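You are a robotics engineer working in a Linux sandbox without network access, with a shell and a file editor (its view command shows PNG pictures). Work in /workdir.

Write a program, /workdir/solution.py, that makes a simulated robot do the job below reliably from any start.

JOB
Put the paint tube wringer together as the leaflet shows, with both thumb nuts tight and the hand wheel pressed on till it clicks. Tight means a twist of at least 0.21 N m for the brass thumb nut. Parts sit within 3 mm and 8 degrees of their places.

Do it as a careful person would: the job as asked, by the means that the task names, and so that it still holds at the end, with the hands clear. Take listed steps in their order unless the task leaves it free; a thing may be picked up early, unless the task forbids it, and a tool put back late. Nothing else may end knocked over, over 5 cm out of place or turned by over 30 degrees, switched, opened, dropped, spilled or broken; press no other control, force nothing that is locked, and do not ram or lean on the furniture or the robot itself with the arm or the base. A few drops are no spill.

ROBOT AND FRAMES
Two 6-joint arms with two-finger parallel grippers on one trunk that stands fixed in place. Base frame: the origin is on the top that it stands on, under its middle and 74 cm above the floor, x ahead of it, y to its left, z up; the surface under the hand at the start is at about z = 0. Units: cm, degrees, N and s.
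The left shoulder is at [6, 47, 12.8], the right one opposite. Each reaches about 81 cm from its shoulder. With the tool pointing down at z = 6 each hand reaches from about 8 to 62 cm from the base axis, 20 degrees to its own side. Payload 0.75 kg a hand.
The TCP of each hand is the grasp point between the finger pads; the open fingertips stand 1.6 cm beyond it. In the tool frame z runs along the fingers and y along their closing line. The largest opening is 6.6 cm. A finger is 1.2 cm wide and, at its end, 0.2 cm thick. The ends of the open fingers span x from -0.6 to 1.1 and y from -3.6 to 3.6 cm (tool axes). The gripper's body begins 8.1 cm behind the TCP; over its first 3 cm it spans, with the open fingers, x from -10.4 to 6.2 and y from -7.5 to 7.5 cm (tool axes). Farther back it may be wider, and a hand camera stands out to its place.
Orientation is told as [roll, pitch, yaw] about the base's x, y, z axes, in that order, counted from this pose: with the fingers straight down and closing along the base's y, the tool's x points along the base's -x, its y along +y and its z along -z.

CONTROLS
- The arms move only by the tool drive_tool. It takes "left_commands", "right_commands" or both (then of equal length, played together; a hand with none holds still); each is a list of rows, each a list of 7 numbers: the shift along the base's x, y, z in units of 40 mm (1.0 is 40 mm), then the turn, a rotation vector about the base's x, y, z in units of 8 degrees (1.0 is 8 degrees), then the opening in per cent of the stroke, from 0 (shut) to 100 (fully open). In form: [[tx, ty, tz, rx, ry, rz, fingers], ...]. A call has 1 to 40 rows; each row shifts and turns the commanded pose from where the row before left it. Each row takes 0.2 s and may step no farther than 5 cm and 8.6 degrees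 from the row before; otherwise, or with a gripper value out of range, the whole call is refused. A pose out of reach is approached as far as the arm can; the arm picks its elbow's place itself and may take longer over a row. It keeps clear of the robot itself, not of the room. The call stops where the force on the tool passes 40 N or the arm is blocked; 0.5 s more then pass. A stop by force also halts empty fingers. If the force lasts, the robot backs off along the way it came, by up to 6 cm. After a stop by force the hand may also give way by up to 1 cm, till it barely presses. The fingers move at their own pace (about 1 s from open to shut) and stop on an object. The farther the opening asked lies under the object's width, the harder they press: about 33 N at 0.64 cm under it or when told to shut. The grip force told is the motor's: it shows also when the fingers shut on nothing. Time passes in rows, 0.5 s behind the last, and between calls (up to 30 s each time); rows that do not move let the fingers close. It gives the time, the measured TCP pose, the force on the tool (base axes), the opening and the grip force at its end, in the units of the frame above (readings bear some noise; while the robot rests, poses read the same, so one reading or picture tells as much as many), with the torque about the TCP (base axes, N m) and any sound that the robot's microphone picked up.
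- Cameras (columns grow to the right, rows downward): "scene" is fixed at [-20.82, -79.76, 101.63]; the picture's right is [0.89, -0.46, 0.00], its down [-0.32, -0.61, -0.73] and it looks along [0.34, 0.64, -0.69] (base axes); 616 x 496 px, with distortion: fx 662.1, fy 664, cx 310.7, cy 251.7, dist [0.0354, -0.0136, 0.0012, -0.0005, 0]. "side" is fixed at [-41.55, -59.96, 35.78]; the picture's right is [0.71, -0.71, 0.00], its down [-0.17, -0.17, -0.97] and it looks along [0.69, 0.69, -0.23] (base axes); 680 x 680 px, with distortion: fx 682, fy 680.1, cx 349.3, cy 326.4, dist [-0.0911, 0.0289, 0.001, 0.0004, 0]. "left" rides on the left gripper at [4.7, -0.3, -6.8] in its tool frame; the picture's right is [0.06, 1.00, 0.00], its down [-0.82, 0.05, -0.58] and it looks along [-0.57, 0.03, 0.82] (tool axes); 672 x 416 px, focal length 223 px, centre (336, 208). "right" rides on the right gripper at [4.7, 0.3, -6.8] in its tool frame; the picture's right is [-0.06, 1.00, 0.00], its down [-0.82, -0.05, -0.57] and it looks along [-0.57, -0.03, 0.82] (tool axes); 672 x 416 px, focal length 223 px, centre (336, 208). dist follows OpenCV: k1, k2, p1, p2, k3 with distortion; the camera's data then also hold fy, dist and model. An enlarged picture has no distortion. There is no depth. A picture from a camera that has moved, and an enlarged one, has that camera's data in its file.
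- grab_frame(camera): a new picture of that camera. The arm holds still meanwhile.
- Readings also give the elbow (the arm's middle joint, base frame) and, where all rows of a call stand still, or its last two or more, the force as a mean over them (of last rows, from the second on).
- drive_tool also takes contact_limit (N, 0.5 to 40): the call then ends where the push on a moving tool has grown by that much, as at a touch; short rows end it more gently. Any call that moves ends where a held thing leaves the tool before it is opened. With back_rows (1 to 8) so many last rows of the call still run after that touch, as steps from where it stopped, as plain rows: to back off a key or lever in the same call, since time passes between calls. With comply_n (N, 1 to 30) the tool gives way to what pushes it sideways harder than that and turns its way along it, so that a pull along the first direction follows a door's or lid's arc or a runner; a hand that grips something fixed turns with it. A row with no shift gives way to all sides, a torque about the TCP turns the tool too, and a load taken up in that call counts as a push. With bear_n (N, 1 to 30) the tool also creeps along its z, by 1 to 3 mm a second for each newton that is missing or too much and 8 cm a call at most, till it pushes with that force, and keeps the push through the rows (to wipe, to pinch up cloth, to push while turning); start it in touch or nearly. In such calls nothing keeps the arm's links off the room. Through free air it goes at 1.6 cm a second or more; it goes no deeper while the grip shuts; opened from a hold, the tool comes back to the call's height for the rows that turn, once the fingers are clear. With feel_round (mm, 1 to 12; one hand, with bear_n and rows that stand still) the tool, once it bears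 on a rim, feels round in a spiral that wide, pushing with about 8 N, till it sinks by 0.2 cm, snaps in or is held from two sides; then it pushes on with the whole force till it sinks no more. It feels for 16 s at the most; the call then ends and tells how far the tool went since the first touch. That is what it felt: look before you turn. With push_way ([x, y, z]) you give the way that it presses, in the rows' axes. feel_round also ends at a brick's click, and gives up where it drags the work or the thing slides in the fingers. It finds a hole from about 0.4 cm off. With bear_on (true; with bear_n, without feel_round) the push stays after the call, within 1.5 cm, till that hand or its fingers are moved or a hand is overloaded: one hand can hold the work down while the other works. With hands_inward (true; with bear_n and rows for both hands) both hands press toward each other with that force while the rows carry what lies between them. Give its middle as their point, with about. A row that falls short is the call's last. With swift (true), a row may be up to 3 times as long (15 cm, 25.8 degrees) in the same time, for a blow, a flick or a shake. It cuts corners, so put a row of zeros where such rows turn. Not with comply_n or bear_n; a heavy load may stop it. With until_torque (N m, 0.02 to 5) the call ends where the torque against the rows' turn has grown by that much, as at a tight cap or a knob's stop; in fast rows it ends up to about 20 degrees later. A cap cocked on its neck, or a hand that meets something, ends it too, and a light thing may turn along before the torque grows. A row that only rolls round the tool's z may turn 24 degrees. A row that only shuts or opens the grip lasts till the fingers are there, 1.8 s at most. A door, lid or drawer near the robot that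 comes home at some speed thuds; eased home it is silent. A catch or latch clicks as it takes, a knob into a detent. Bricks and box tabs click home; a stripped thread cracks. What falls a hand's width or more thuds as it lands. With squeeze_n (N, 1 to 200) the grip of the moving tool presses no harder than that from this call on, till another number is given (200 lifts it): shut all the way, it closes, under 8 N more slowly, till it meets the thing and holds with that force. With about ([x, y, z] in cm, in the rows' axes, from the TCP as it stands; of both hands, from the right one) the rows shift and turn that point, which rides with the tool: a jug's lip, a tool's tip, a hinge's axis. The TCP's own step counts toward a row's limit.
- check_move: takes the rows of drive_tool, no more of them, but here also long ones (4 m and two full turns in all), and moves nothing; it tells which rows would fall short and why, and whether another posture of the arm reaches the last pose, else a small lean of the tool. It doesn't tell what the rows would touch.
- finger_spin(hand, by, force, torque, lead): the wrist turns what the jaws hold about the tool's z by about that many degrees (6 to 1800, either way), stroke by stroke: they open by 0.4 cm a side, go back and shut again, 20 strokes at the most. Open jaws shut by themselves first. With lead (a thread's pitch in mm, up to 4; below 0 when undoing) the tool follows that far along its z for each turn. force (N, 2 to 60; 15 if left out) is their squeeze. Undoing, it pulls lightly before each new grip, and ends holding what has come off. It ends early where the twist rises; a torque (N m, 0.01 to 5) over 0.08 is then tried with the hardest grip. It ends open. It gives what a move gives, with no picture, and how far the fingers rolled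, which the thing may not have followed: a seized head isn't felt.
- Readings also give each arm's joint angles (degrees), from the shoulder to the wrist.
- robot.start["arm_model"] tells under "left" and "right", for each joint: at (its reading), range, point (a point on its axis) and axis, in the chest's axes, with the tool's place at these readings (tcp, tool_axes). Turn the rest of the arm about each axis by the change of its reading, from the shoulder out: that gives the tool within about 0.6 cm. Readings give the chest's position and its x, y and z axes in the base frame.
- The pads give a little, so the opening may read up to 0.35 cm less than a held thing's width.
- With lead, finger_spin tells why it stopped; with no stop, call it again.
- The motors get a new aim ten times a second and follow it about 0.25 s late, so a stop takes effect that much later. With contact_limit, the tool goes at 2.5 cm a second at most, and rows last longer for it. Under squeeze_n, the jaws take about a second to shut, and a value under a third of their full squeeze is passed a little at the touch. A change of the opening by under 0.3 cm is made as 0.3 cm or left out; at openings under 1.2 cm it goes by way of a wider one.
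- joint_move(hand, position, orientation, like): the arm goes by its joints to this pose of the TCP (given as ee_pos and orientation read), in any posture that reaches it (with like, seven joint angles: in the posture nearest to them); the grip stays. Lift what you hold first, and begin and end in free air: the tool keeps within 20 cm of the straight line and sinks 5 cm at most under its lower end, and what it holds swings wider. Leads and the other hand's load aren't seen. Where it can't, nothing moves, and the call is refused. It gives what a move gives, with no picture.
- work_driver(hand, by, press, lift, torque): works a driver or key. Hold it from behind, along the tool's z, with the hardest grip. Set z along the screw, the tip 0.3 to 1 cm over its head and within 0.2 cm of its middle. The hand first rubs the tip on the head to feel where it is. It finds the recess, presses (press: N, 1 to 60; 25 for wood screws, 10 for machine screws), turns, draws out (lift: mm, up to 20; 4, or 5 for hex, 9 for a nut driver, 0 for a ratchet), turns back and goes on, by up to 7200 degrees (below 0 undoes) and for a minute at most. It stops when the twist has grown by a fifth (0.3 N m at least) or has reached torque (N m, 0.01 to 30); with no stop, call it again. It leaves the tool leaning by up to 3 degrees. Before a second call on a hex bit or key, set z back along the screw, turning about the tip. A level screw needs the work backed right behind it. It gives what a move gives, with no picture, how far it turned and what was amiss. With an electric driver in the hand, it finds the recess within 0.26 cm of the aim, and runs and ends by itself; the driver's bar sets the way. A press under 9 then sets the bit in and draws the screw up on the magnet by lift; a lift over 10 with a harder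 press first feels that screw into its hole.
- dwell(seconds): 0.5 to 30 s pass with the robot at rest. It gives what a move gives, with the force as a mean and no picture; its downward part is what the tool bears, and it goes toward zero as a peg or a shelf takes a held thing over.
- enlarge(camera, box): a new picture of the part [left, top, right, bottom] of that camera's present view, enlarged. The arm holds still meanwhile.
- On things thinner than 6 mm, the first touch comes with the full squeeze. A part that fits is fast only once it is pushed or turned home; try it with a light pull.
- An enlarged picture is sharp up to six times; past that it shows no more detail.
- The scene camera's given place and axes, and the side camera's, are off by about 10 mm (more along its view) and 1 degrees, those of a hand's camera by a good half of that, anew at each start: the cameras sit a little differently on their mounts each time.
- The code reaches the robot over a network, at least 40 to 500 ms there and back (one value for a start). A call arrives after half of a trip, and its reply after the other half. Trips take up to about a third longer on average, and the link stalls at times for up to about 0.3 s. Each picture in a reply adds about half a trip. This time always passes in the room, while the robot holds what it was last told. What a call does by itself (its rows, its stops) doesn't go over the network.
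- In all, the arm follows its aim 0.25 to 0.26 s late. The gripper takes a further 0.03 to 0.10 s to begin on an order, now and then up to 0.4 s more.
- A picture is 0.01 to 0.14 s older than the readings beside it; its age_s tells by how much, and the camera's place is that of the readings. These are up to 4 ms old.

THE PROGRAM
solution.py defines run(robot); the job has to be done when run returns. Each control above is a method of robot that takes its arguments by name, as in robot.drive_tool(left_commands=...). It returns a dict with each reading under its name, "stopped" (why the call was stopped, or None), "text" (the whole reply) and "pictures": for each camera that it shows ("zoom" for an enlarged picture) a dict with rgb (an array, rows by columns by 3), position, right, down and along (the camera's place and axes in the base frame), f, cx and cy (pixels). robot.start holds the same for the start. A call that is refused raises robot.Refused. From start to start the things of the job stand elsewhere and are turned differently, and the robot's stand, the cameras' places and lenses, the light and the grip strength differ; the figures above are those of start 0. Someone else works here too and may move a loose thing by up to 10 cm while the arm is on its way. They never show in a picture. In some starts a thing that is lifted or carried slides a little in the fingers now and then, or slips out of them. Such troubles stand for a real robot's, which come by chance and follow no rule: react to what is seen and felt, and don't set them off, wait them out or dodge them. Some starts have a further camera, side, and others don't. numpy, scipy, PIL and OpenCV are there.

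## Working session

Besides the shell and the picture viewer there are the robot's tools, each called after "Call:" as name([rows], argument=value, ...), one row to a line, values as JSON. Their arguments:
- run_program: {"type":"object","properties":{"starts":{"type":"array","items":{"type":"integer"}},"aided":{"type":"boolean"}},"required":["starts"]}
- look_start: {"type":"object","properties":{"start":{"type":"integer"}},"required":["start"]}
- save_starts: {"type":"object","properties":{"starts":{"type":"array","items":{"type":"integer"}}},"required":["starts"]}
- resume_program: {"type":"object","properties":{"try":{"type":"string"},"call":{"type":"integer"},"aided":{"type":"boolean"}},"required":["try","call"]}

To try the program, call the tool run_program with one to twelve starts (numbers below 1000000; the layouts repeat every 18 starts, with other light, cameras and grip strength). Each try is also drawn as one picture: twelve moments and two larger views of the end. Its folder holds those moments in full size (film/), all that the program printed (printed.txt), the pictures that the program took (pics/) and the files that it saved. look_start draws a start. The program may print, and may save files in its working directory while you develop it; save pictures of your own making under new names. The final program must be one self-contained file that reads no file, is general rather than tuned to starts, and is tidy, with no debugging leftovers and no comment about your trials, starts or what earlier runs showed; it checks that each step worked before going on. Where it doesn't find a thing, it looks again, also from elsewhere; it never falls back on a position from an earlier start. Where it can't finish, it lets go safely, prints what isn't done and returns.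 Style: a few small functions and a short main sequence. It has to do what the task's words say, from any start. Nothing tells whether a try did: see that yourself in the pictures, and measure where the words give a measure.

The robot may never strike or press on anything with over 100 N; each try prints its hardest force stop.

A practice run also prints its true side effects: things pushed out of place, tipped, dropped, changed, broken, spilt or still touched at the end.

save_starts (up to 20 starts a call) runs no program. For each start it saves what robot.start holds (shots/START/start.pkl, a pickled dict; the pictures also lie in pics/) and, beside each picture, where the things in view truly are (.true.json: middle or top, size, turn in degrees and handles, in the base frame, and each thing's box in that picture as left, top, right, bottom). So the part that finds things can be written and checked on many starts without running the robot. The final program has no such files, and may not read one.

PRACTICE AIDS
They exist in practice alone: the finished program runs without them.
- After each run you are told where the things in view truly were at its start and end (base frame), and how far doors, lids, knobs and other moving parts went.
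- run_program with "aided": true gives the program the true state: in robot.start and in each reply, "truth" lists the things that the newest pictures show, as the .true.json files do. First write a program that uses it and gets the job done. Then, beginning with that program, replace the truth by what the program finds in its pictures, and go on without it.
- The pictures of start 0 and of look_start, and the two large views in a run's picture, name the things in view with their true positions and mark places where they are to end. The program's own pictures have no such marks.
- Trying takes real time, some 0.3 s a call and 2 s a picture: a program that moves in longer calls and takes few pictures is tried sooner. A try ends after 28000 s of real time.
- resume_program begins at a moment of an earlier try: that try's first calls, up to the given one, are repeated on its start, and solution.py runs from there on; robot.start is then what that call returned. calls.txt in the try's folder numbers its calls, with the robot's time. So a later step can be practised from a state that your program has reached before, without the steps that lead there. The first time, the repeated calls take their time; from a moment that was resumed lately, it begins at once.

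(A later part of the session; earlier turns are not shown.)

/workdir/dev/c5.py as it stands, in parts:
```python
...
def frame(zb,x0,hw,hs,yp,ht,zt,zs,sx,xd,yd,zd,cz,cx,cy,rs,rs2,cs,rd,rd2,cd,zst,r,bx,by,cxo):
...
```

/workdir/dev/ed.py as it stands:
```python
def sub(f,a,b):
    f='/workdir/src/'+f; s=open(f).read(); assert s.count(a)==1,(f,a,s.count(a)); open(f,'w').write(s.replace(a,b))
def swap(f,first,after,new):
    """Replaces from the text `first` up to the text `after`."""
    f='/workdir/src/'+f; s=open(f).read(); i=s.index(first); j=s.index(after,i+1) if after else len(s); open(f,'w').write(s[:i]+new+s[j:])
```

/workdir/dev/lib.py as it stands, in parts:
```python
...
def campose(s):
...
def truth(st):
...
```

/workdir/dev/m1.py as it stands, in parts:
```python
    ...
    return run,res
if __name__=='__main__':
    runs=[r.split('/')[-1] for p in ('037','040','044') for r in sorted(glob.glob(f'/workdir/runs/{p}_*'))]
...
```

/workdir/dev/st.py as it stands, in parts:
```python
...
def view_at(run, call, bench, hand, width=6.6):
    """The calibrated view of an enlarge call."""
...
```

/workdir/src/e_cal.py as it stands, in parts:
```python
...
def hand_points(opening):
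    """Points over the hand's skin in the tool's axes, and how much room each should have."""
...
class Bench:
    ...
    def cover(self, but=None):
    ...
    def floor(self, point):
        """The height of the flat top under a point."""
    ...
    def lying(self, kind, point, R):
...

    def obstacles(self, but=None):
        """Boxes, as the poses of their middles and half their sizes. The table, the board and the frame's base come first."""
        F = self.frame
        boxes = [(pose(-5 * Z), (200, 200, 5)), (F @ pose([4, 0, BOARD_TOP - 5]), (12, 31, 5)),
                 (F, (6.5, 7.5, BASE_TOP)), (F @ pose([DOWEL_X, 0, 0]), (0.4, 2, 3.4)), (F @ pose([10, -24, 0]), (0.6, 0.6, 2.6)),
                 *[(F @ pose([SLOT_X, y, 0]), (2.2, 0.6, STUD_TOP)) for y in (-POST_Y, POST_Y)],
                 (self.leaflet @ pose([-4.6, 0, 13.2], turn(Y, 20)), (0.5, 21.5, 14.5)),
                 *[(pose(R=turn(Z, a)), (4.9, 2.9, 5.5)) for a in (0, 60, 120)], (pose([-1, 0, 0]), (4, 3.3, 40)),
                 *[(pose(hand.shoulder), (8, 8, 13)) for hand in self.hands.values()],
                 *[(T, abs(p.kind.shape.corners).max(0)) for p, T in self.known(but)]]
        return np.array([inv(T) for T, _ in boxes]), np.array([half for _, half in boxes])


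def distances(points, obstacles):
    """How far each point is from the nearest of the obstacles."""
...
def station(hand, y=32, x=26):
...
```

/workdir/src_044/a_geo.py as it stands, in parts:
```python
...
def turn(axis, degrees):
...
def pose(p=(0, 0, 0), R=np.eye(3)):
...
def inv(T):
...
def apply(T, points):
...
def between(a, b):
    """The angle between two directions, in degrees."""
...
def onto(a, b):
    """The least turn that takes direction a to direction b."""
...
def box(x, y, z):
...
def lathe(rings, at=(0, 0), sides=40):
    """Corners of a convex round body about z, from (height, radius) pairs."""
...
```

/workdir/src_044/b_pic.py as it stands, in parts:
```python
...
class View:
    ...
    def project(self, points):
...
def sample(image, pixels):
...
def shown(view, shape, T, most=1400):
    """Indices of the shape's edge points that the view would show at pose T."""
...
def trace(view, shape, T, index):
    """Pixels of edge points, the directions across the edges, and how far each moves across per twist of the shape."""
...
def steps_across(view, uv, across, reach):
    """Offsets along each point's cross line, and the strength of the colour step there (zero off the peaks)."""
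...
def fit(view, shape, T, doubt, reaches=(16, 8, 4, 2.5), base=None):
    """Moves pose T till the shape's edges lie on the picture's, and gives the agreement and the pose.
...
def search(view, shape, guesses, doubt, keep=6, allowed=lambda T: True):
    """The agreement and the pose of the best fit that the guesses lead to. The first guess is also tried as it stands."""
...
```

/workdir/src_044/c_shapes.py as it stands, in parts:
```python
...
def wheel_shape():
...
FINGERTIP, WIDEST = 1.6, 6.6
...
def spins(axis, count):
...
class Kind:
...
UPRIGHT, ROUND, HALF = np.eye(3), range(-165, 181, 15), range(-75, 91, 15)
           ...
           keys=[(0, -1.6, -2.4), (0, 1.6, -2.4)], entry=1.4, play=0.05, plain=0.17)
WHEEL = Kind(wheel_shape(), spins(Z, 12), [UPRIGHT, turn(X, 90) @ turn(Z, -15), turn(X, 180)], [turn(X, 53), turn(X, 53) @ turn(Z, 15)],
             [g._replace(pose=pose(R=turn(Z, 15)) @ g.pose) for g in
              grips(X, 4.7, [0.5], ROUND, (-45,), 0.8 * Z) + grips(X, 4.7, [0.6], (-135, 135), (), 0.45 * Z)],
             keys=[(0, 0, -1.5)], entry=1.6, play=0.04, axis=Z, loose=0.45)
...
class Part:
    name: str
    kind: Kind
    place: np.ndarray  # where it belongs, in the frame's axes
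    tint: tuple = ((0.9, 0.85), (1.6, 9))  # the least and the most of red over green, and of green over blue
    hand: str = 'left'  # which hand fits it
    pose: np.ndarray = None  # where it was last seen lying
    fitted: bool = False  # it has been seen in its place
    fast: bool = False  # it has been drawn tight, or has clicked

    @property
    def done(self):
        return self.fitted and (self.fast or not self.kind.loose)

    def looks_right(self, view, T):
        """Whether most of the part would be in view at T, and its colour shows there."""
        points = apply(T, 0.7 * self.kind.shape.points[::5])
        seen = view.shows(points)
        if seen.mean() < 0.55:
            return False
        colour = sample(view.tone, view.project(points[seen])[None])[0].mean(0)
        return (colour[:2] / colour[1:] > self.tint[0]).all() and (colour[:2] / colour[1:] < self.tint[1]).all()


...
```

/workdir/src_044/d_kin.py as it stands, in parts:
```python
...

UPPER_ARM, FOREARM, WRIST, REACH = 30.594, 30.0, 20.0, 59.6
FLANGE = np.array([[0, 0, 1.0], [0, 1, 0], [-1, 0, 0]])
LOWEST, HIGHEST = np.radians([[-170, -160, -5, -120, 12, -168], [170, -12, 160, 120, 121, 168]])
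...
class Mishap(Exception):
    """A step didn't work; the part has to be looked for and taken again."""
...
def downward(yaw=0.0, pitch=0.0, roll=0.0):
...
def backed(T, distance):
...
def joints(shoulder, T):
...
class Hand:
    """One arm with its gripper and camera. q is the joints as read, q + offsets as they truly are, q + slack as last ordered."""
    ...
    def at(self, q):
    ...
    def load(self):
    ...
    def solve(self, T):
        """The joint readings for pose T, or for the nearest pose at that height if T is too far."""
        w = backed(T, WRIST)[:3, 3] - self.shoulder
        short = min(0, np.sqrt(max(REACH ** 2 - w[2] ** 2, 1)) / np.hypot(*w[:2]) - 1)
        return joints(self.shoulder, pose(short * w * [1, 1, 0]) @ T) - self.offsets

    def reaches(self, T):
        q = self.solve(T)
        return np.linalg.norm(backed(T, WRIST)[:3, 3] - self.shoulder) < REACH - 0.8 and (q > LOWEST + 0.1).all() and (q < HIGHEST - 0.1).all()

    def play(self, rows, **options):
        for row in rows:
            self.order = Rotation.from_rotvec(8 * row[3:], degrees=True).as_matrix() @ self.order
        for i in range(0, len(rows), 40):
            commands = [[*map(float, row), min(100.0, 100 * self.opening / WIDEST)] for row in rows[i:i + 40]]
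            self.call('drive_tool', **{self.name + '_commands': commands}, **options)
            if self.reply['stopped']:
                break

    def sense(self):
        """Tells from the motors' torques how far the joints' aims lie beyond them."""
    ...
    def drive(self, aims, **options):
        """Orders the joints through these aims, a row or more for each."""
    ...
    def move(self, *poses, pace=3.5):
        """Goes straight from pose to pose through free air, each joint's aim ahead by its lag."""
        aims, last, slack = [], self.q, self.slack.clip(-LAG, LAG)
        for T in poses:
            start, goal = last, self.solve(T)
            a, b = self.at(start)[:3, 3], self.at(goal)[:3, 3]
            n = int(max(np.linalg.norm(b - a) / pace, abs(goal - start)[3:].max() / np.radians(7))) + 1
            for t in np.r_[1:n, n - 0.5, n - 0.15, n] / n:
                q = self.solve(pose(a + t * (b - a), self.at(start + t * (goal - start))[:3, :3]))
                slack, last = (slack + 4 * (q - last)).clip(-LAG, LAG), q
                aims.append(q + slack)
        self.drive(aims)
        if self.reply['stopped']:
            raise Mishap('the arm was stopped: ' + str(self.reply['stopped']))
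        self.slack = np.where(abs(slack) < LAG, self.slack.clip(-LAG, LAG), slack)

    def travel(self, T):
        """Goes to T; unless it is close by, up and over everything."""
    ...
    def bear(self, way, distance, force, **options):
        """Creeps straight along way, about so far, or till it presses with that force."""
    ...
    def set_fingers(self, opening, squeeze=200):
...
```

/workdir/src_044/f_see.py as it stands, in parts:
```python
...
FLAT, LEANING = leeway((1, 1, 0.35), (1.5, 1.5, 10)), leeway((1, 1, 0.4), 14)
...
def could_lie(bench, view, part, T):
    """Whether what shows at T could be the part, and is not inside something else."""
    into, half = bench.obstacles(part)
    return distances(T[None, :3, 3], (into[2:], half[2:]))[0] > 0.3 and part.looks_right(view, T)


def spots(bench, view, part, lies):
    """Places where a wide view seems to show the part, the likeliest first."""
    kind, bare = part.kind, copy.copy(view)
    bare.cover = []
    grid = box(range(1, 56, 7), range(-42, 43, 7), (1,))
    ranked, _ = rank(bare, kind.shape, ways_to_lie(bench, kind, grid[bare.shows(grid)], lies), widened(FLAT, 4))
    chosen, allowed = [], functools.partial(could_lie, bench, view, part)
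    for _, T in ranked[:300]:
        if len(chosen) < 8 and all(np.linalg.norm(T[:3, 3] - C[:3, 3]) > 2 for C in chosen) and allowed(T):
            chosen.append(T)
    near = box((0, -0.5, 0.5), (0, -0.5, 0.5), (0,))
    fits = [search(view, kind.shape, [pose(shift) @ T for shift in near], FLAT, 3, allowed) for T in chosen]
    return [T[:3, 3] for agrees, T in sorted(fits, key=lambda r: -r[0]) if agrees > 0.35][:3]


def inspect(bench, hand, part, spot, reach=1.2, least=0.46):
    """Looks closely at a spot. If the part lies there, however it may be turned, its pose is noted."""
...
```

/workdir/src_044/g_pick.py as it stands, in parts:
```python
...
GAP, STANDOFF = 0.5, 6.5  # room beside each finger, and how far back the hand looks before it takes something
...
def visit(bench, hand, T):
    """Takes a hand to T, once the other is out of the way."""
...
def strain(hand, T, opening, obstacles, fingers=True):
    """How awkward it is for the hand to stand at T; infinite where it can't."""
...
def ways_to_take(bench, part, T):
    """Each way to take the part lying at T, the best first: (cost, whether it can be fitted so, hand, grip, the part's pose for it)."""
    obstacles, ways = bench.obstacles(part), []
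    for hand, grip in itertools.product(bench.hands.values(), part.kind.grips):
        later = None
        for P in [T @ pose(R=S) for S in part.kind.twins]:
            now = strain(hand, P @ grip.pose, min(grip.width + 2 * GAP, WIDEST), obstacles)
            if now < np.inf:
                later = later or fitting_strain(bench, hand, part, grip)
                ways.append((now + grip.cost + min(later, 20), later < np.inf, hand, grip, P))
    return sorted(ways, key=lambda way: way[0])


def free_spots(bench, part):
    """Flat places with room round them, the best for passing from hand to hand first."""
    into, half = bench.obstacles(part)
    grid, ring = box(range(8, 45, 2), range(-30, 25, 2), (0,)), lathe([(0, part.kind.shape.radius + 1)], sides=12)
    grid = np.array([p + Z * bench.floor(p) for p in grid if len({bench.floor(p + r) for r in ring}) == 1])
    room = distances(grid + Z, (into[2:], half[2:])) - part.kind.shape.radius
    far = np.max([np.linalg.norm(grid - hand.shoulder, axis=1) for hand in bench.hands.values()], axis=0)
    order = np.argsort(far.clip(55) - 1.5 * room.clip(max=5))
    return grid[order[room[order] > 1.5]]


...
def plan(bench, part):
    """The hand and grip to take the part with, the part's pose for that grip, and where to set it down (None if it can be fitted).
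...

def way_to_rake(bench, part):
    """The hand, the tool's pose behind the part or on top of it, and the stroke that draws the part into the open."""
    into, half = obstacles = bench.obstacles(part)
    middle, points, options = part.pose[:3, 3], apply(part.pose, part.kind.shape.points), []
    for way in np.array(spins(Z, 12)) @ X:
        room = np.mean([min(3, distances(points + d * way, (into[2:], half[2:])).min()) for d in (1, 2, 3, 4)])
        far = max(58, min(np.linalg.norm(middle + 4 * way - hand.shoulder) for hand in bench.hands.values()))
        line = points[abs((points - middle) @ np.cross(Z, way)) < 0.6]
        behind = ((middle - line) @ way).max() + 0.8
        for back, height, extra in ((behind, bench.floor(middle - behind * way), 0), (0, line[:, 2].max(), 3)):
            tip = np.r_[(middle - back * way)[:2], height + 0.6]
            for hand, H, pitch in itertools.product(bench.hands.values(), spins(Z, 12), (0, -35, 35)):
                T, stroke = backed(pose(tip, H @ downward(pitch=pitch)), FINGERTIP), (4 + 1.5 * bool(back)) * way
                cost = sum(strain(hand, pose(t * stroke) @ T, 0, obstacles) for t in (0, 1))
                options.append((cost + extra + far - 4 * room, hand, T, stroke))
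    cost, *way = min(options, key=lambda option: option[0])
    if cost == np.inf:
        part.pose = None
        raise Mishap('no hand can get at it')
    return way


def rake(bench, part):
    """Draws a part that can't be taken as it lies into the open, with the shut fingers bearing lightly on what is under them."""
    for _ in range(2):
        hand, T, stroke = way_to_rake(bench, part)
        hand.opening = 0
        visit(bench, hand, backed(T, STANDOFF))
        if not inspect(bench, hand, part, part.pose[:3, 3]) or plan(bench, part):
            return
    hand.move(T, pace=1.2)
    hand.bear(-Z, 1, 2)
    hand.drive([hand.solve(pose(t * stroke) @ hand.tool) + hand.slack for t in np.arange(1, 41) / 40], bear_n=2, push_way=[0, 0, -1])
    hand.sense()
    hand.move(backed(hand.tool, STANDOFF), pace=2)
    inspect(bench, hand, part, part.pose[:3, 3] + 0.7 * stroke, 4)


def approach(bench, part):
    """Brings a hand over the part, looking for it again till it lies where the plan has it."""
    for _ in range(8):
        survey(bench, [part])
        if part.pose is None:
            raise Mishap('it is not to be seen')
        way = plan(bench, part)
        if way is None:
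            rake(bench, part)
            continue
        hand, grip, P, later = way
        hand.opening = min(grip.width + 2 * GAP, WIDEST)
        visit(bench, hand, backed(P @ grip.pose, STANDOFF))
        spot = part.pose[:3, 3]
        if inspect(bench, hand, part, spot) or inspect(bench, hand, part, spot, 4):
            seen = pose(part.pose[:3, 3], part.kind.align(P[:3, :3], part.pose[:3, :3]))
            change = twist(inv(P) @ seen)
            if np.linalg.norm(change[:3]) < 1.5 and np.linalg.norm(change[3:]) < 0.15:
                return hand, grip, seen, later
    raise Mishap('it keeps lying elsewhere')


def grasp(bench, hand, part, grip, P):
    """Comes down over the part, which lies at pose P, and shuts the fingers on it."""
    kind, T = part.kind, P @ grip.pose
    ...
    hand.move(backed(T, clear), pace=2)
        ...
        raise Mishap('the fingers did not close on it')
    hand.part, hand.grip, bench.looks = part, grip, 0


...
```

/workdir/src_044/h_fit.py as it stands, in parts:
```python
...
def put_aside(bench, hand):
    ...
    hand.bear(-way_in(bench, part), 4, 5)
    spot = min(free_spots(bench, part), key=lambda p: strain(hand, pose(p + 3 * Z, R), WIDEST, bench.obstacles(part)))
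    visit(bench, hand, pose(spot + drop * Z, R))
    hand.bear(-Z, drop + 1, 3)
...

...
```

```bash
cd /workdir/dev; python3 - <<'E'
from ed import *
# --- arm: joint limits, forearm against the trunk, arrival check
sub('d_kin.py','''        """The joint readings for pose T, or for the nearest pose at that height if T is too far."""''',
 '''        """The joint readings for pose T, or for a pose near it if T is out of reach."""''')
sub('d_kin.py',"""        return joints(self.shoulder, pose(short * w * [1, 1, 0]) @ T) - self.offsets
""","""        return (joints(self.shoulder, pose(short * w * [1, 1, 0]) @ T) - self.offsets).clip(LOWEST, HIGHEST)
""")
swap('d_kin.py',"    def reaches(self, T):","    def play(",'''    def reaches(self, T):
        """Whether the arm gets to T with some play in its joints, and with its forearm clear of the trunk."""
        q, wrist = self.solve(T), backed(T, WRIST)[:3, 3]
        if np.linalg.norm(wrist - self.shoulder) > REACH - 0.8 or (q < LOWEST + 0.1).any() or (q > HIGHEST - 0.1).any():
            return False
        return np.hypot(*np.linspace(self.shoulder, wrist, 30)[:, :2].T).min() > TRUNK

''')
sub('d_kin.py',"UPPER_ARM, FOREARM, WRIST, REACH = 30.594, 30.0, 20.0, 59.6","UPPER_ARM, FOREARM, WRIST, REACH, TRUNK = 30.594, 30.0, 20.0, 59.6, 5.0")
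sub('d_kin.py',"""            raise Mishap('the arm was stopped: ' + str(self.reply['stopped']))
""","""            raise Mishap('the arm was stopped: ' + str(self.reply['stopped']))
        if np.linalg.norm((self.at(last) - self.tool)[:3, 3]) > 3:
            raise Mishap(f'the {self.name} arm fell short')
""")
# --- seeing
sub('f_see.py','''    """Whether what shows at T could be the part, and is not inside something else."""
    into, half = bench.obstacles(part)
    return distances(T[None, :3, 3], (into[2:], half[2:]))[0] > 0.3 and part.looks_right(view, T)
''','''    """Whether what shows at T could be the part, and is not inside something else."""
    into, half = bench.obstacles(part)
    return distances(T[None, :3, 3], (into[2:], half[2:]))[0] > 0.3 and bench.sunk(part, T) < 0.9 and part.looks_right(view, T)
''')
sub('e_cal.py','''    def obstacles(self, but=None):''','''    def sunk(self, part, T):
        """How deep a part at pose T would reach into the table, the board or the frame's base."""
        into, half = self.obstacles(part)
        return -distances(apply(T, part.kind.shape.corners), (into[:3], half[:3])).min()

    def obstacles(self, but=None):''')
sub('g_pick.py','''    into, half = bench.obstacles(part)
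    sunk = -distances(apply(part.pose, part.kind.shape.corners), (into[:3], half[:3])).min()
    ways = ways_to_take(bench, part, pose(max(sunk, 0) * Z) @ part.pose)
''','''    ways = ways_to_take(bench, part, pose(max(bench.sunk(part, part.pose), 0) * Z) @ part.pose)
''')
sub('f_see.py',"""    grid = box(range(1, 56, 7), range(-42, 43, 7), (1,))
""","""    grid = np.vstack([box(range(1, 56, 7), range(-42, 43, 7), (1,)), apply(bench.frame, box((-3.5, 3.5), (-4, 4), (1,)))])
""")
# --- memory of tries
sub('c_shapes.py',"""    fast: bool = False  # it has been drawn tight, or has clicked
""","""    fast: bool = False  # it has been drawn tight, or has clicked
    tries: tuple = ()  # the tool poses from which it has been approached since it was last taken
""")
sub('c_shapes.py','''    def looks_right(self, view, T):''','''    def tried(self, T):
        """How often it has been approached in vain with the tool near pose T."""
        return sum(np.linalg.norm((T - P)[:3, 3]) < 2 and (T[:3, :3] * P[:3, :3]).sum() > 2.85 for P in self.tries)

    def looks_right(self, view, T):''')
sub('g_pick.py',"ways.append((now + grip.cost + min(later, 20), later < np.inf, hand, grip, P))",
 "ways.append((now + grip.cost + min(later, 20) + 8 * max(0, part.tried(P @ grip.pose) - 1), later < np.inf, hand, grip, P))")
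sub('g_pick.py',"""        hand.opening = min(grip.width + 2 * GAP, WIDEST)
        visit(bench, hand, backed(P @ grip.pose, STANDOFF))
""","""        hand.opening = min(grip.width + 2 * GAP, WIDEST)
        part.tries += (P @ grip.pose,)
        visit(bench, hand, backed(P @ grip.pose, STANDOFF))
""")
sub('g_pick.py',"    hand.part, hand.grip, bench.looks = part, grip, 0\n","    hand.part, hand.grip, part.tries, bench.looks = part, grip, (), 0\n")
sub('g_pick.py',"    return grid[order[room[order] > 1.5]]","    return grid[order[room[order] > min(1.5, room.max() - 0.5)]]")
sub('h_fit.py',"""    spot = min(free_spots(bench, part), key=lambda p: strain(hand, pose(p + 3 * Z, R), WIDEST, bench.obstacles(part)))
""","""    places = free_spots(bench, part)
    spot = places[np.argmin([strain(hand, pose(p + 3 * Z, R), WIDEST, bench.obstacles(part)) + 0.05 * n for n, p in enumerate(places)])]
""")
# --- rake
swap('g_pick.py',"def way_to_rake(","def approach(",'''def way_to_rake(bench, part):
    """The hand, the tool's pose behind the part or on top of it, and the stroke that draws the part into the open."""
    into, half = obstacles = bench.obstacles(part)
    middle, points, options = part.pose[:3, 3], apply(part.pose, part.kind.shape.points), []
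    for way in np.array(spins(Z, 12)) @ X:
        room = [min(3, distances(points + d * way, (into[2:], half[2:])).min()) for d in range(5)]
        far = max(58, min(np.linalg.norm(middle + 4 * way - hand.shoulder) for hand in bench.hands.values()))
        gain = 2 * np.mean(room) + 8 * min(0, min(room) - room[0]) + 5 * bool(ways_to_take(bench, part, pose(4 * way) @ part.pose)) - far
        line = points[abs((points - middle) @ np.cross(Z, way)) < 0.6]
        behind = ((middle - line) @ way).max() + 0.8
        for back, height, extra in ((behind, bench.floor(middle - behind * way), 0), (0, line[:, 2].max(), 5)):
            tip = np.r_[(middle - back * way)[:2], height + 0.6]
            for hand, H, pitch in itertools.product(bench.hands.values(), spins(Z, 12), (0, -35, 35)):
                T, stroke = backed(pose(tip, H @ downward(pitch=pitch)), FINGERTIP), (4 + 1.5 * bool(back)) * way
                cost = sum(strain(hand, pose(t * stroke) @ T, 0, obstacles) for t in (0, 1))
                again = sum(np.linalg.norm((T - P)[:3, 3]) < 1 for P in part.tries)
                options.append((cost + extra + 4 * again - gain, hand, T, stroke))
    cost, *way = min(options, key=lambda option: option[0])
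    if cost == np.inf:
        part.pose = None
        raise Mishap('no hand can get at it')
    return way


def rake(bench, part):
    """Draws a part that can't be taken as it lies into the open, with the shut fingers bearing lightly on what is under them."""
    for _ in range(2):
        seen, (hand, T, stroke) = part.pose, way_to_rake(bench, part)
        hand.opening = 0
        visit(bench, hand, backed(T, STANDOFF))
        if not inspect(bench, hand, part, seen[:3, 3]):  # the fingers may hide it
            break
        if plan(bench, part):
            return
    part.tries += (T,)
    hand.move(T, pace=1.2)
    hand.bear(-Z, 4, 3)
    hand.drive([hand.solve(pose(t * stroke) @ hand.tool) + hand.slack for t in np.arange(1, 41) / 40], bear_n=3, push_way=[0, 0, -1])
    hand.sense()
    hand.move(backed(hand.tool, STANDOFF), pace=2)
    hand.set_fingers(WIDEST)
    inspect(bench, hand, part, seen[:3, 3] + 0.7 * stroke, 4)


''')
E
cat > w1.py <<'E'
from st import *
import copy as cp
b=load('044_start67/ck_160.pkl'); p=b.parts[10]
S=WHEEL.shape; S2=cp.copy(S); S2.sharp=S.sharp&(abs(S.along[:,2])<0.3); S3=cp.copy(S); S3.sharp=S.sharp&False
for call,h,T in [(97,'left',([32.4,-4.12,3.08],[36.4,-119.6,-122.7])),(110,'left',([32.62,-4.22,3.38],[38.2,-119.3,-124.6])),(126,'right',([32.41,-4.79,3.0],[36.1,-120.8,-126.7])),(156,'right',([31.71,-6.8,2.12],[-178.7,3.6,-3.8])),(139,'right',([22.15,-12.66,2.79],[63.5,73.2,51.5])),(128,'right',([30.34,14.1,2.94],[63.1,73.1,50.9]))]:
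    T=pose(T[0],Rotation.from_rotvec(T[1],degrees=True).as_matrix())
    v,_=view_at('044_start67',call,b,b.hands[h]); v.cover+=b.cover(p)
    print(call,[round(fit(v,s,T,FLAT,(4,2.5))[0],2) for s in (S,S2,S3)], sample(v.tone, v.project(apply(T,0.7*S.points[::5]))[None])[0].mean(0))
E
python3 w1.py
```

```text
97 [0.24, 0.24, 0.31] [0.46 0.47 0.46]
110 [0.3, 0.3, 0.4] [0.45 0.47 0.45]
126 [0.41, 0.38, 0.41] [0.45 0.45 0.43]
156 [0.24, 0.23, 0.25] [0.56 0.54 0.5 ]
139 [0.33, 0.35, 0.3] [1.   1.   0.97]
128 [0.23, 0.24, 0.25] [0.88 0.89 0.87]
```

```bash
cd /workdir/dev; sed -i 's/round(fit(v,s,T,FLAT,(4,2.5))\[0\],2)/round(search(v,s,[T,T@pose(R=turn(Z,10)),T@pose(R=turn(Z,-10))],FLAT)[0],2)/' w1.py; cat >> w1.py <<'E'
    if call in (97,110,126):
        a,T=search(v,S,[T],FLAT); idx=shown(v,S,T); uv,ac,_=trace(v,S,T,idx); off,st=steps_across(v,uv,ac,3); met=(st*np.exp(-0.5*(off/1.2)**2)).max(1)
        im=cv2.resize(v.rgb[...,::-1],None,fx=2,fy=2,interpolation=cv2.INTER_CUBIC)
        for u,m in zip(uv,met): cv2.circle(im,tuple(int(x) for x in (u+.5)*2),1,(0,int(255*m),int(255*(1-m))),-1)
        c=v.project(T[:3,3]).astype(int)*2; cv2.imwrite(f'/workdir/v/w{call}.png',im[max(c[1]-220,0):c[1]+220,c[0]-220:c[0]+220])
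E
python3 w1.py; python3 mont.py ../v/a.png 3 1 ../v/w97.png ../v/w110.png ../v/w126.png
```

```text
97 [0.64, 0.67, 0.73] [0.46 0.47 0.46]
110 [0.69, 0.75, 0.78] [0.45 0.47 0.45]
126 [0.56, 0.56, 0.57] [0.45 0.45 0.43]
156 [0.24, 0.29, 0.31] [0.56 0.54 0.5 ]
139 [0.34, 0.37, 0.36] [1.   1.   0.97]
128 [0.28, 0.32, 0.32] [0.88 0.89 0.87]
```

View /workdir/v/a.png

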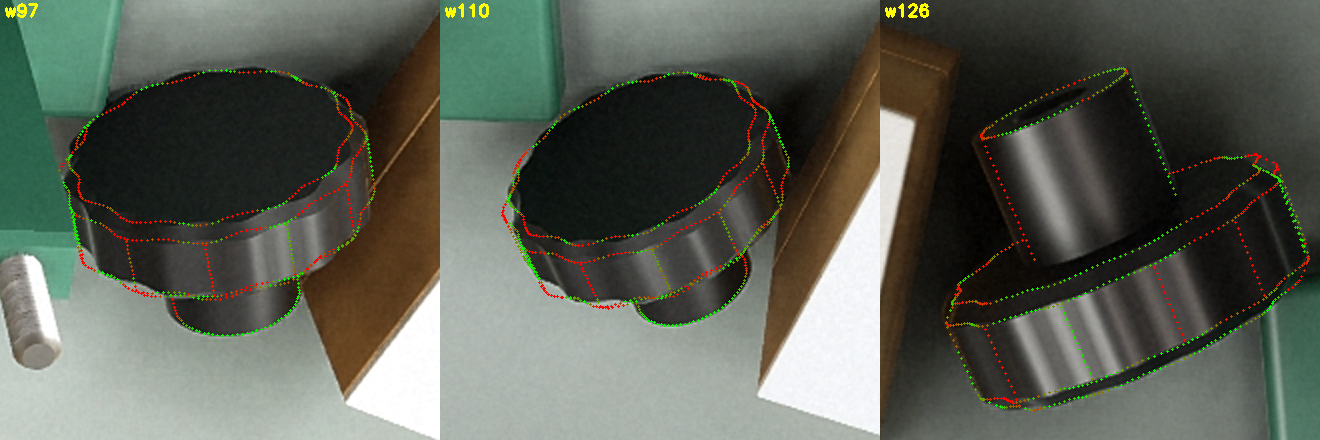

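```bash
cd /workdir/dev; python3 - <<'E'
from ed import *
sub('c_shapes.py',"WHEEL = Kind(wheel_shape(), spins(Z, 12), [UPRIGHT, turn(X, 90) @ turn(Z, -15), turn(X, 180)], [turn(X, 53), turn(X, 53) @ turn(Z, 15)],",
"WHEEL = Kind(wheel_shape(), spins(Z, 12), [UPRIGHT, turn(X, 90) @ turn(Z, -15), turn(X, 180)],\n             [turn(X, tilt) @ turn(Z, roll) for tilt, roll in ((53, 0), (53, 15), (90, -5), (90, 5))],")
E
ls ../shots; cat p2.py | head -50; python3 -c "
from st import *
for t in truth(0): print({k:v for k,v in t.items() if k in ('name','centre','yaw','tilt','top')})"
```

```text
0
1
10
11
12
13
14
15
16
17
2
3
4
5
6
7
8
9
from p1 import *
import inspect
T=pickle.load(open('dev/p1.pkl','rb'))
df=lambda f:{k:v.default for k,v in inspect.signature(f).parameters.items() if k!='stub'}
ims=[]; out={}
for name,f,fixed in (('block',block,['L']),('nut',nut,['h','rr']),('wheel',wheel,['h','z0']),('brass',roller,['Lj']),('steel',roller,['Lj','rs','Ls','cs']),('plate',plate,['b','h']),('bed',bed,['b','zt'])):
    V=[View(s) for s,p in D[name][1]]; P=df(f); build=D[name][0]; print(name)
    P,Ts=bundle(build,P,[k for k in P if k not in fixed],V,T[name],rounds=((8,6),(6,5),(5,4),(4,3),(3,),(3,),(2.5,),(2.5,)),least=.2,hold=100)
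    S=build(**P); out[name]=(P,Ts)
    k=np.argsort([-agreement(v,S,t,shown(v,S,t)) for v,t in zip(V,Ts)])
    for i in k[[0,-1]][:2 if name in('block','nut','wheel','brass') else 1]: ims.append(draw(V[i],[(S,Ts[i])]))
pickle.dump(out,open('dev/p2.pkl','wb'))
mont(ims,'v/a.png',3,1)
{'name': 'brass roller', 'centre': [25.0, 28.2, 2.4], 'yaw': -54.0, 'tilt': 90}
{'name': 'steel roller', 'centre': [31.5, 29.0, 2.4], 'yaw': -55.0, 'tilt': 90}
{'name': 'white spacer block', 'centre': [19.7, 12.4, 0.7], 'yaw': 11.0, 'tilt': 0}
{'name': 'red pressure block', 'centre': [22.6, -14.8, 1.3], 'yaw': -112.0, 'tilt': 0}
{'name': 'white spacer block', 'centre': [19.5, -9.8, 0.7], 'yaw': -176.0, 'tilt': 0}
{'name': 'red pressure block', 'centre': [17.2, -24.1, 0.7], 'yaw': 146.0, 'tilt': 0}
{'name': 'bridge plate', 'centre': [39.5, 29.0, 1.8], 'yaw': -90.0, 'tilt': 0}
{'name': 'tube bed', 'centre': [39.4, -4.3, 3.0], 'yaw': -109.0, 'tilt': 0}
{'name': 'brass thumb nut', 'centre': [10.3, 0.6, 0.7], 'yaw': -158.0, 'tilt': 0}
{'name': 'brass thumb nut', 'centre': [31.5, -20.9, 1.3], 'yaw': 115.0, 'tilt': 0}
{'name': 'hand wheel', 'centre': [47.0, -21.3, 1.7], 'yaw': 150.0, 'tilt': 53}
{'name': 'wringer frame', 'centre': [29.0, 9.0, 6.5], 'yaw': -90.0, 'tilt': 0}
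{'name': 'wringer board', 'centre': [33.0, 9.0, 1.3], 'yaw': -90.0, 'tilt': 0}
{'name': 'wringer leaflet', 'centre': [58.6, 6.8, 13.3], 'yaw': -88.0, 'tilt': 0}
```

```bash
cd /workdir/dev; cat > q1.py <<'E'
from st import *
import lib
from multiprocessing import Pool
def setup(lay,rng=None):
    b=load('044_start66/ck_54.pkl'); tr=truth(lay)
    f=[t for t in tr if t['name']=='wringer frame'][0]; b.frame=pose([*f['centre'][:2],0],turn(Z,f['yaw']+90))
    l=[t for t in tr if t['name']=='wringer leaflet'][0]; b.leaflet=pose([*l['centre'][:2],0],turn(Z,l['yaw']+90))
    used=[]
    for p in b.parts:
        t=[t for t in tr if t['name'].endswith(p.name) and not any(t is u for u in used) and not any(np.allclose(t['centre'],u['centre'],atol=.5) for u in used)][0]; used.append(t)
        R=turn(Z,t['yaw']+90)
        if 'roller' in p.name: R=np.eye(3)
        if 'wheel' in p.name: R=turn(Z,t['yaw']-150+WY)@turn(X,53) if t['tilt']>20 else np.eye(3)
        p.pose=pose(t['centre'],R)
    for h in b.hands.values():
        h.offsets=np.zeros(6) if rng is None else rng.normal(0,1,6)*np.radians([2,.7,.7,3,2,2]); h.slack=np.zeros(6); h.q=h.solve(station(h)); h.reply=dict(stopped=None); h.opening=6.6
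    return b
WY=90
def run1(lay):
    b=setup(lay,np.random.default_rng(lay)); out=[]; rec=[]
    def drive(self,aims,**k):
        for a in aims: rec.append((self,a))
        self.q=aims[-1]-0*self.slack
    Hand.drive=drive
    def report():
        worst=dict(pole=99,hand=99,lim=0,arms=99); qs={h:None for h in b.hands.values()}
        for h,q in rec:
            T=h.at(q); w=backed(T,WRIST)[:3,3]
            worst['pole']=min(worst['pole'],np.hypot(*np.linspace(h.shoulder,w,40)[:,:2].T).min())
            worst['hand']=min(worst['hand'],np.hypot(*apply(T,hand_points(6.6)[0])[:,:2].T).min())
            worst['lim']=max(worst['lim'],np.degrees(q[4]))
        rec.clear(); return ' '.join(f'{k} {v:.0f}' for k,v in worst.items() if (k=='pole' and v<7) or (k=='hand' and v<5) or (k=='lim' and v>119))
    for p in b.parts:
        s=''
        for n in range(4):
            w=plan(b,p)
            if w is None: s+=' NOPLAN'; break
            h,g,P,later=w; s+=f' {h.name[0]}{between((P@g.pose)[:3,2],-Z):.0f}'
            visit(b,h,backed(P@g.pose,STANDOFF)); h.move(P@g.pose); h.move(pose(4*Z)@h.tool)
            if later is None:
                visit(b,h,backed(b.frame@p.place@g.pose,5)); break
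            h.travel(pose(3*Z)@later@g.pose); h.move(later@g.pose); h.move(backed(h.tool,STANDOFF)); p.pose=b.lying(p.kind,later[:3,3],onto(later[:3,2],Z)@later[:3,:3]); s+=f'>{later[:2,3].round()}'
        p.fitted=True; r=report()
        out.append(f'{p.name.split()[-1][:2]}{s}'+(f' !{r} at {P[:2,3].round()}' if r else ''))
    return f'{lay:2d} '+' | '.join(out)
if __name__=='__main__':
    for r in Pool(2).imap(run1,range(18)): print(r)
E
grep -h 'see WHEEL' ../runs/040_start36/log.txt | head -2; time python3 q1.py
```

```text
  43  177.2   see WHEEL 0.29 [21.06 12.04  2.65] rot [ 58.1 -76.4 -62.3] true [47.0, -21.3, 1.7] yaw 150.0 tilt 53 #36
  43  177.2   see WHEEL 0.23 [21.25 12.14  2.32] rot [ 43.7 -32.2 -59.9] true [47.0, -21.3, 1.7] yaw 150.0 tilt 53 #37
 0 ro l0 | bl l0>[16.  6.] l0 | bl r0>[18. -4.] l0 | ro l0 | bl l30 | bl r0>[18. -4.] l0 | pl l0 | nu l0 | nu r0>[12.  4.] l0 | be l15 | wh r14
 1 ro l0 | bl l0 | bl l15 | ro l0 | bl l15 | bl r0>[12. -6.] l0 | pl l0 | nu l0 | nu r0>[12.  6.] l0 | be r0>[14. -4.] l15 | wh r45 !lim 121 at [ 37. -18.]
 2 ro l0 | bl r0>[10.  6.] l0 !hand 4 at [10.  6.] | bl l45>[10.  6.] l30 !hand 4 lim 121 at [10.  6.] | ro l0 | bl r0>[10.  6.] l0 !hand 4 at [10.  6.] | bl r0>[10.  6.] l0 !hand 2 at [10.  6.] | pl l0 | nu l0 !pole 6 hand 3 at [ 7. -8.] | nu r0>[12. -6.] l0 | be l15 | wh r45
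 3 ro l0 | bl l0 | bl l15 | ro l0 | bl r0>[12. -6.] l0 | bl r0>[12. -6.] l0 | pl l0 | nu r15>[12. -6.] l0 | nu r0>[12. -6.] l0 | be l15>[ 10. -10.] l15 !hand 3 at [ 10. -10.] | wh r45
 4 ro l0 | bl l0 | bl l0 | ro l0 | bl r0>[12.  4.] l0 | bl r0>[12.  4.] l0 | pl l0 | nu r15>[12.  6.] l0 | nu r0>[12.  4.] l0 !hand 5 at [12.  4.] | be r45>[14. -4.] l15 | wh r14
 5 ro l0 | bl l15 !hand 4 at [ 8. -4.] | bl l15 | ro l0 | bl r0>[12. -6.] l0 | bl r0>[12. -6.] l0 | pl l0 | nu l0 | nu r0>[12. -6.] l0 | be l15 | wh r45
 6 ro l0 | bl l0 | bl l15 | ro l0 | bl r15>[12. -6.] l0 | bl r0>[12.  0.] l0 !hand 4 at [12.  0.] | pl l0 | nu r15>[12. -6.] l0 | nu r0>[12. -6.] l0 | be r15>[14. -6.] l15 | wh r45
 7 ro l0 | bl l0 | bl r0>[18. -4.] l0 | ro l0 | bl r0>[12. -6.] l0 | bl r0>[12. -6.] l0 | pl l0 | nu l0 | nu r0>[12.  0.] l0 | be r0>[14. -4.] l15 | wh r45
 8 ro l0 | bl l0 | bl r0>[10.  6.] l0 !hand 4 at [10.  6.] | ro l0 | bl r0>[10.  6.] l0 | bl r0>[10.  6.] l0 !hand 2 at [10.  6.] | pl l0 | nu l0 | nu r0>[12. -6.] l0 | be r15>[ 10. -10.] l15 !hand 3 at [ 10. -10.] | wh r14
 9 ro l0 | bl l0 | bl l30 | ro l0 | bl r0>[12. -6.] l0 | bl r0>[12. -6.] l0 | pl l0 | nu l0 | nu r0>[12.  4.] l0 | be r0>[14. -4.] l15 | wh r45 !lim 121 at [ 50. -23.]
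10 ro l0 | bl l0 | bl r0>[12.  6.] l0 | ro l0 | bl l0 !hand 5 at [ 11. -11.] | bl r0>[12.  2.] l0 !hand 4 at [12.  2.] | pl l0 | nu l0 | nu r0>[12.  4.] l0 | be r30>[14. -4.] l15 | wh r45 !lim 121 at [ 37. -21.]
11 ro l0 | bl l0 | bl r0>[12. -6.] l0 | ro l0 | bl r0>[12. -6.] l0 | bl r0>[12. -6.] l0 | pl l0 | nu l0 | nu r0>[12.  4.] l0 | be r30>[14. -4.] l15 | wh r45
12 ro l0 | bl l0 | bl l15 | ro l0 | bl r0>[12. -4.] l0 | bl r0>[12.  2.] l0 !hand 4 at [12.  2.] | pl l0 | nu l0 | nu r0>[12.  0.] l0 !hand 4 at [12.  0.] | be r0>[14. -4.] l15 | wh r45 !lim 121 at [ 36. -21.]
13 ro l0 | bl l15 | bl l30 | ro l0 | bl r0>[10.  6.] l0 !hand 3 at [10.  6.] | bl r0>[10.  6.] l0 !hand 1 at [10.  6.] | pl l0 | nu l0 | nu r0>[12. -6.] l0 | be r0>[ 10. -10.] l15 !hand 3 at [ 10. -10.] | wh r45 !lim 121 at [ 35. -21.]
14 ro l0 | bl l30 !lim 121 at [30. -4.] | bl l15 !lim 121 at [32. -9.] | ro l0 | bl l15 | bl r0>[12.  2.] l0 !hand 4 at [12.  2.] | pl l0 | nu l30>[12.  2.] l0 !lim 121 at [12.  2.] | nu r0>[12.  2.] l0 | be l15 | wh r14
15 ro l0 | bl l0 | bl r0>[12. -6.] l0 | ro l0 | bl r0>[12. -6.] l0 | bl r0>[12. -6.] l0 | pl l0 | nu r0>[12. -6.] l0 | nu r0>[12. -6.] l0 | be r0>[ 10. -10.] l15 !hand 3 at [ 10. -10.] | wh r45 !lim 121 at [ 33. -19.]
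16 ro l0 | bl l0 !hand 4 at [13.  2.] | bl l30 | ro l0 | bl r0>[10.  6.] l0 !hand 4 at [10.  6.] | bl r0>[10.  6.] l0 !hand 2 at [10.  6.] | pl l0 | nu r0>[12. -6.] l0 | nu r0>[12. -6.] l0 | be l15>[ 10. -10.] l15 !hand 3 at [ 10. -10.] | wh r45
17 ro l0 | bl l0 | bl r0>[12. -6.] l0 | ro l0 | bl r0>[12. -6.] l0 | bl r0>[12. -6.] l0 | pl l0 | nu l0 | nu r0>[12.  2.] l0 | be l15 | wh r45 !lim 121 at [ 42. -17.]
real	1m36.888s
user	3m8.311s
sys	0m0.495s
```

```bash
cd /workdir/dev; cat > q2.py <<'E'
from st import *
ims=[]
for st,cam in ((0,'scene'),(0,'side')):
    s=json.load(open(f'/workdir/shots/{st}/pics/000_{cam}.json')); im=cv2.imread(f'/workdir/shots/{st}/pics/000_{cam}.png')
    C=campose(s); K=np.array([[s['f'],0,s['cx']],[0,s.get('fy',s['f']),s['cy']],[0,0,1]])
    def pr(P): return cv2.projectPoints(apply(inv(C),P),np.zeros(3),np.zeros(3),K,np.array(s['dist'],float))[0][:,0]
    for z in range(0,61,10):
        for u in pr(lathe([(z,2.5)])): cv2.circle(im,tuple(int(x) for x in u),1,(0,255,255),-1)
        u=pr(np.array([[0,0,z]],float))[0]; cv2.putText(im,str(z),(int(u[0])+25,int(u[1])),0,.5,(0,0,255),2)
    ims.append(cv2.copyMakeBorder(im,0,680-im.shape[0],0,680-im.shape[1],0))
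cv2.imwrite('/workdir/v/a.png',np.hstack(ims))
E
python3 q2.py
```

```text
(no output)
```

View /workdir/v/a.png

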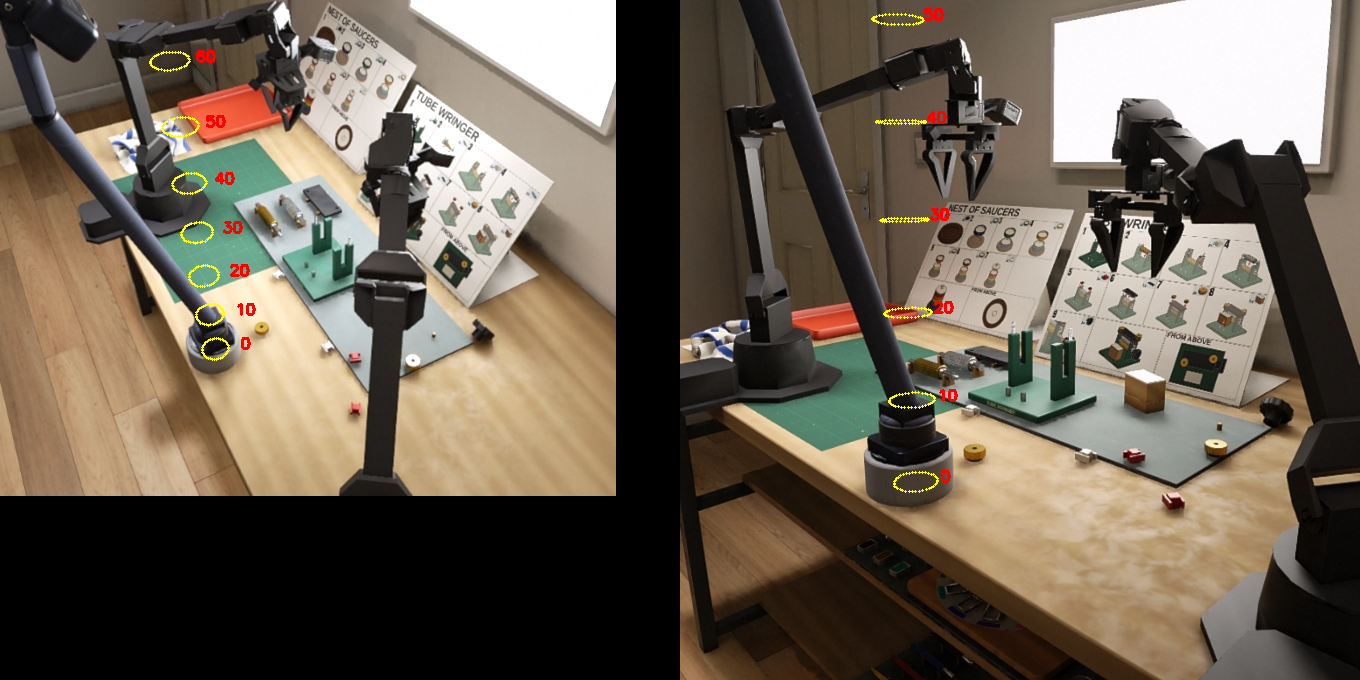

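```bash
cd /workdir; python3 dev/mk.py real=5400
```

```text
(no output)
```

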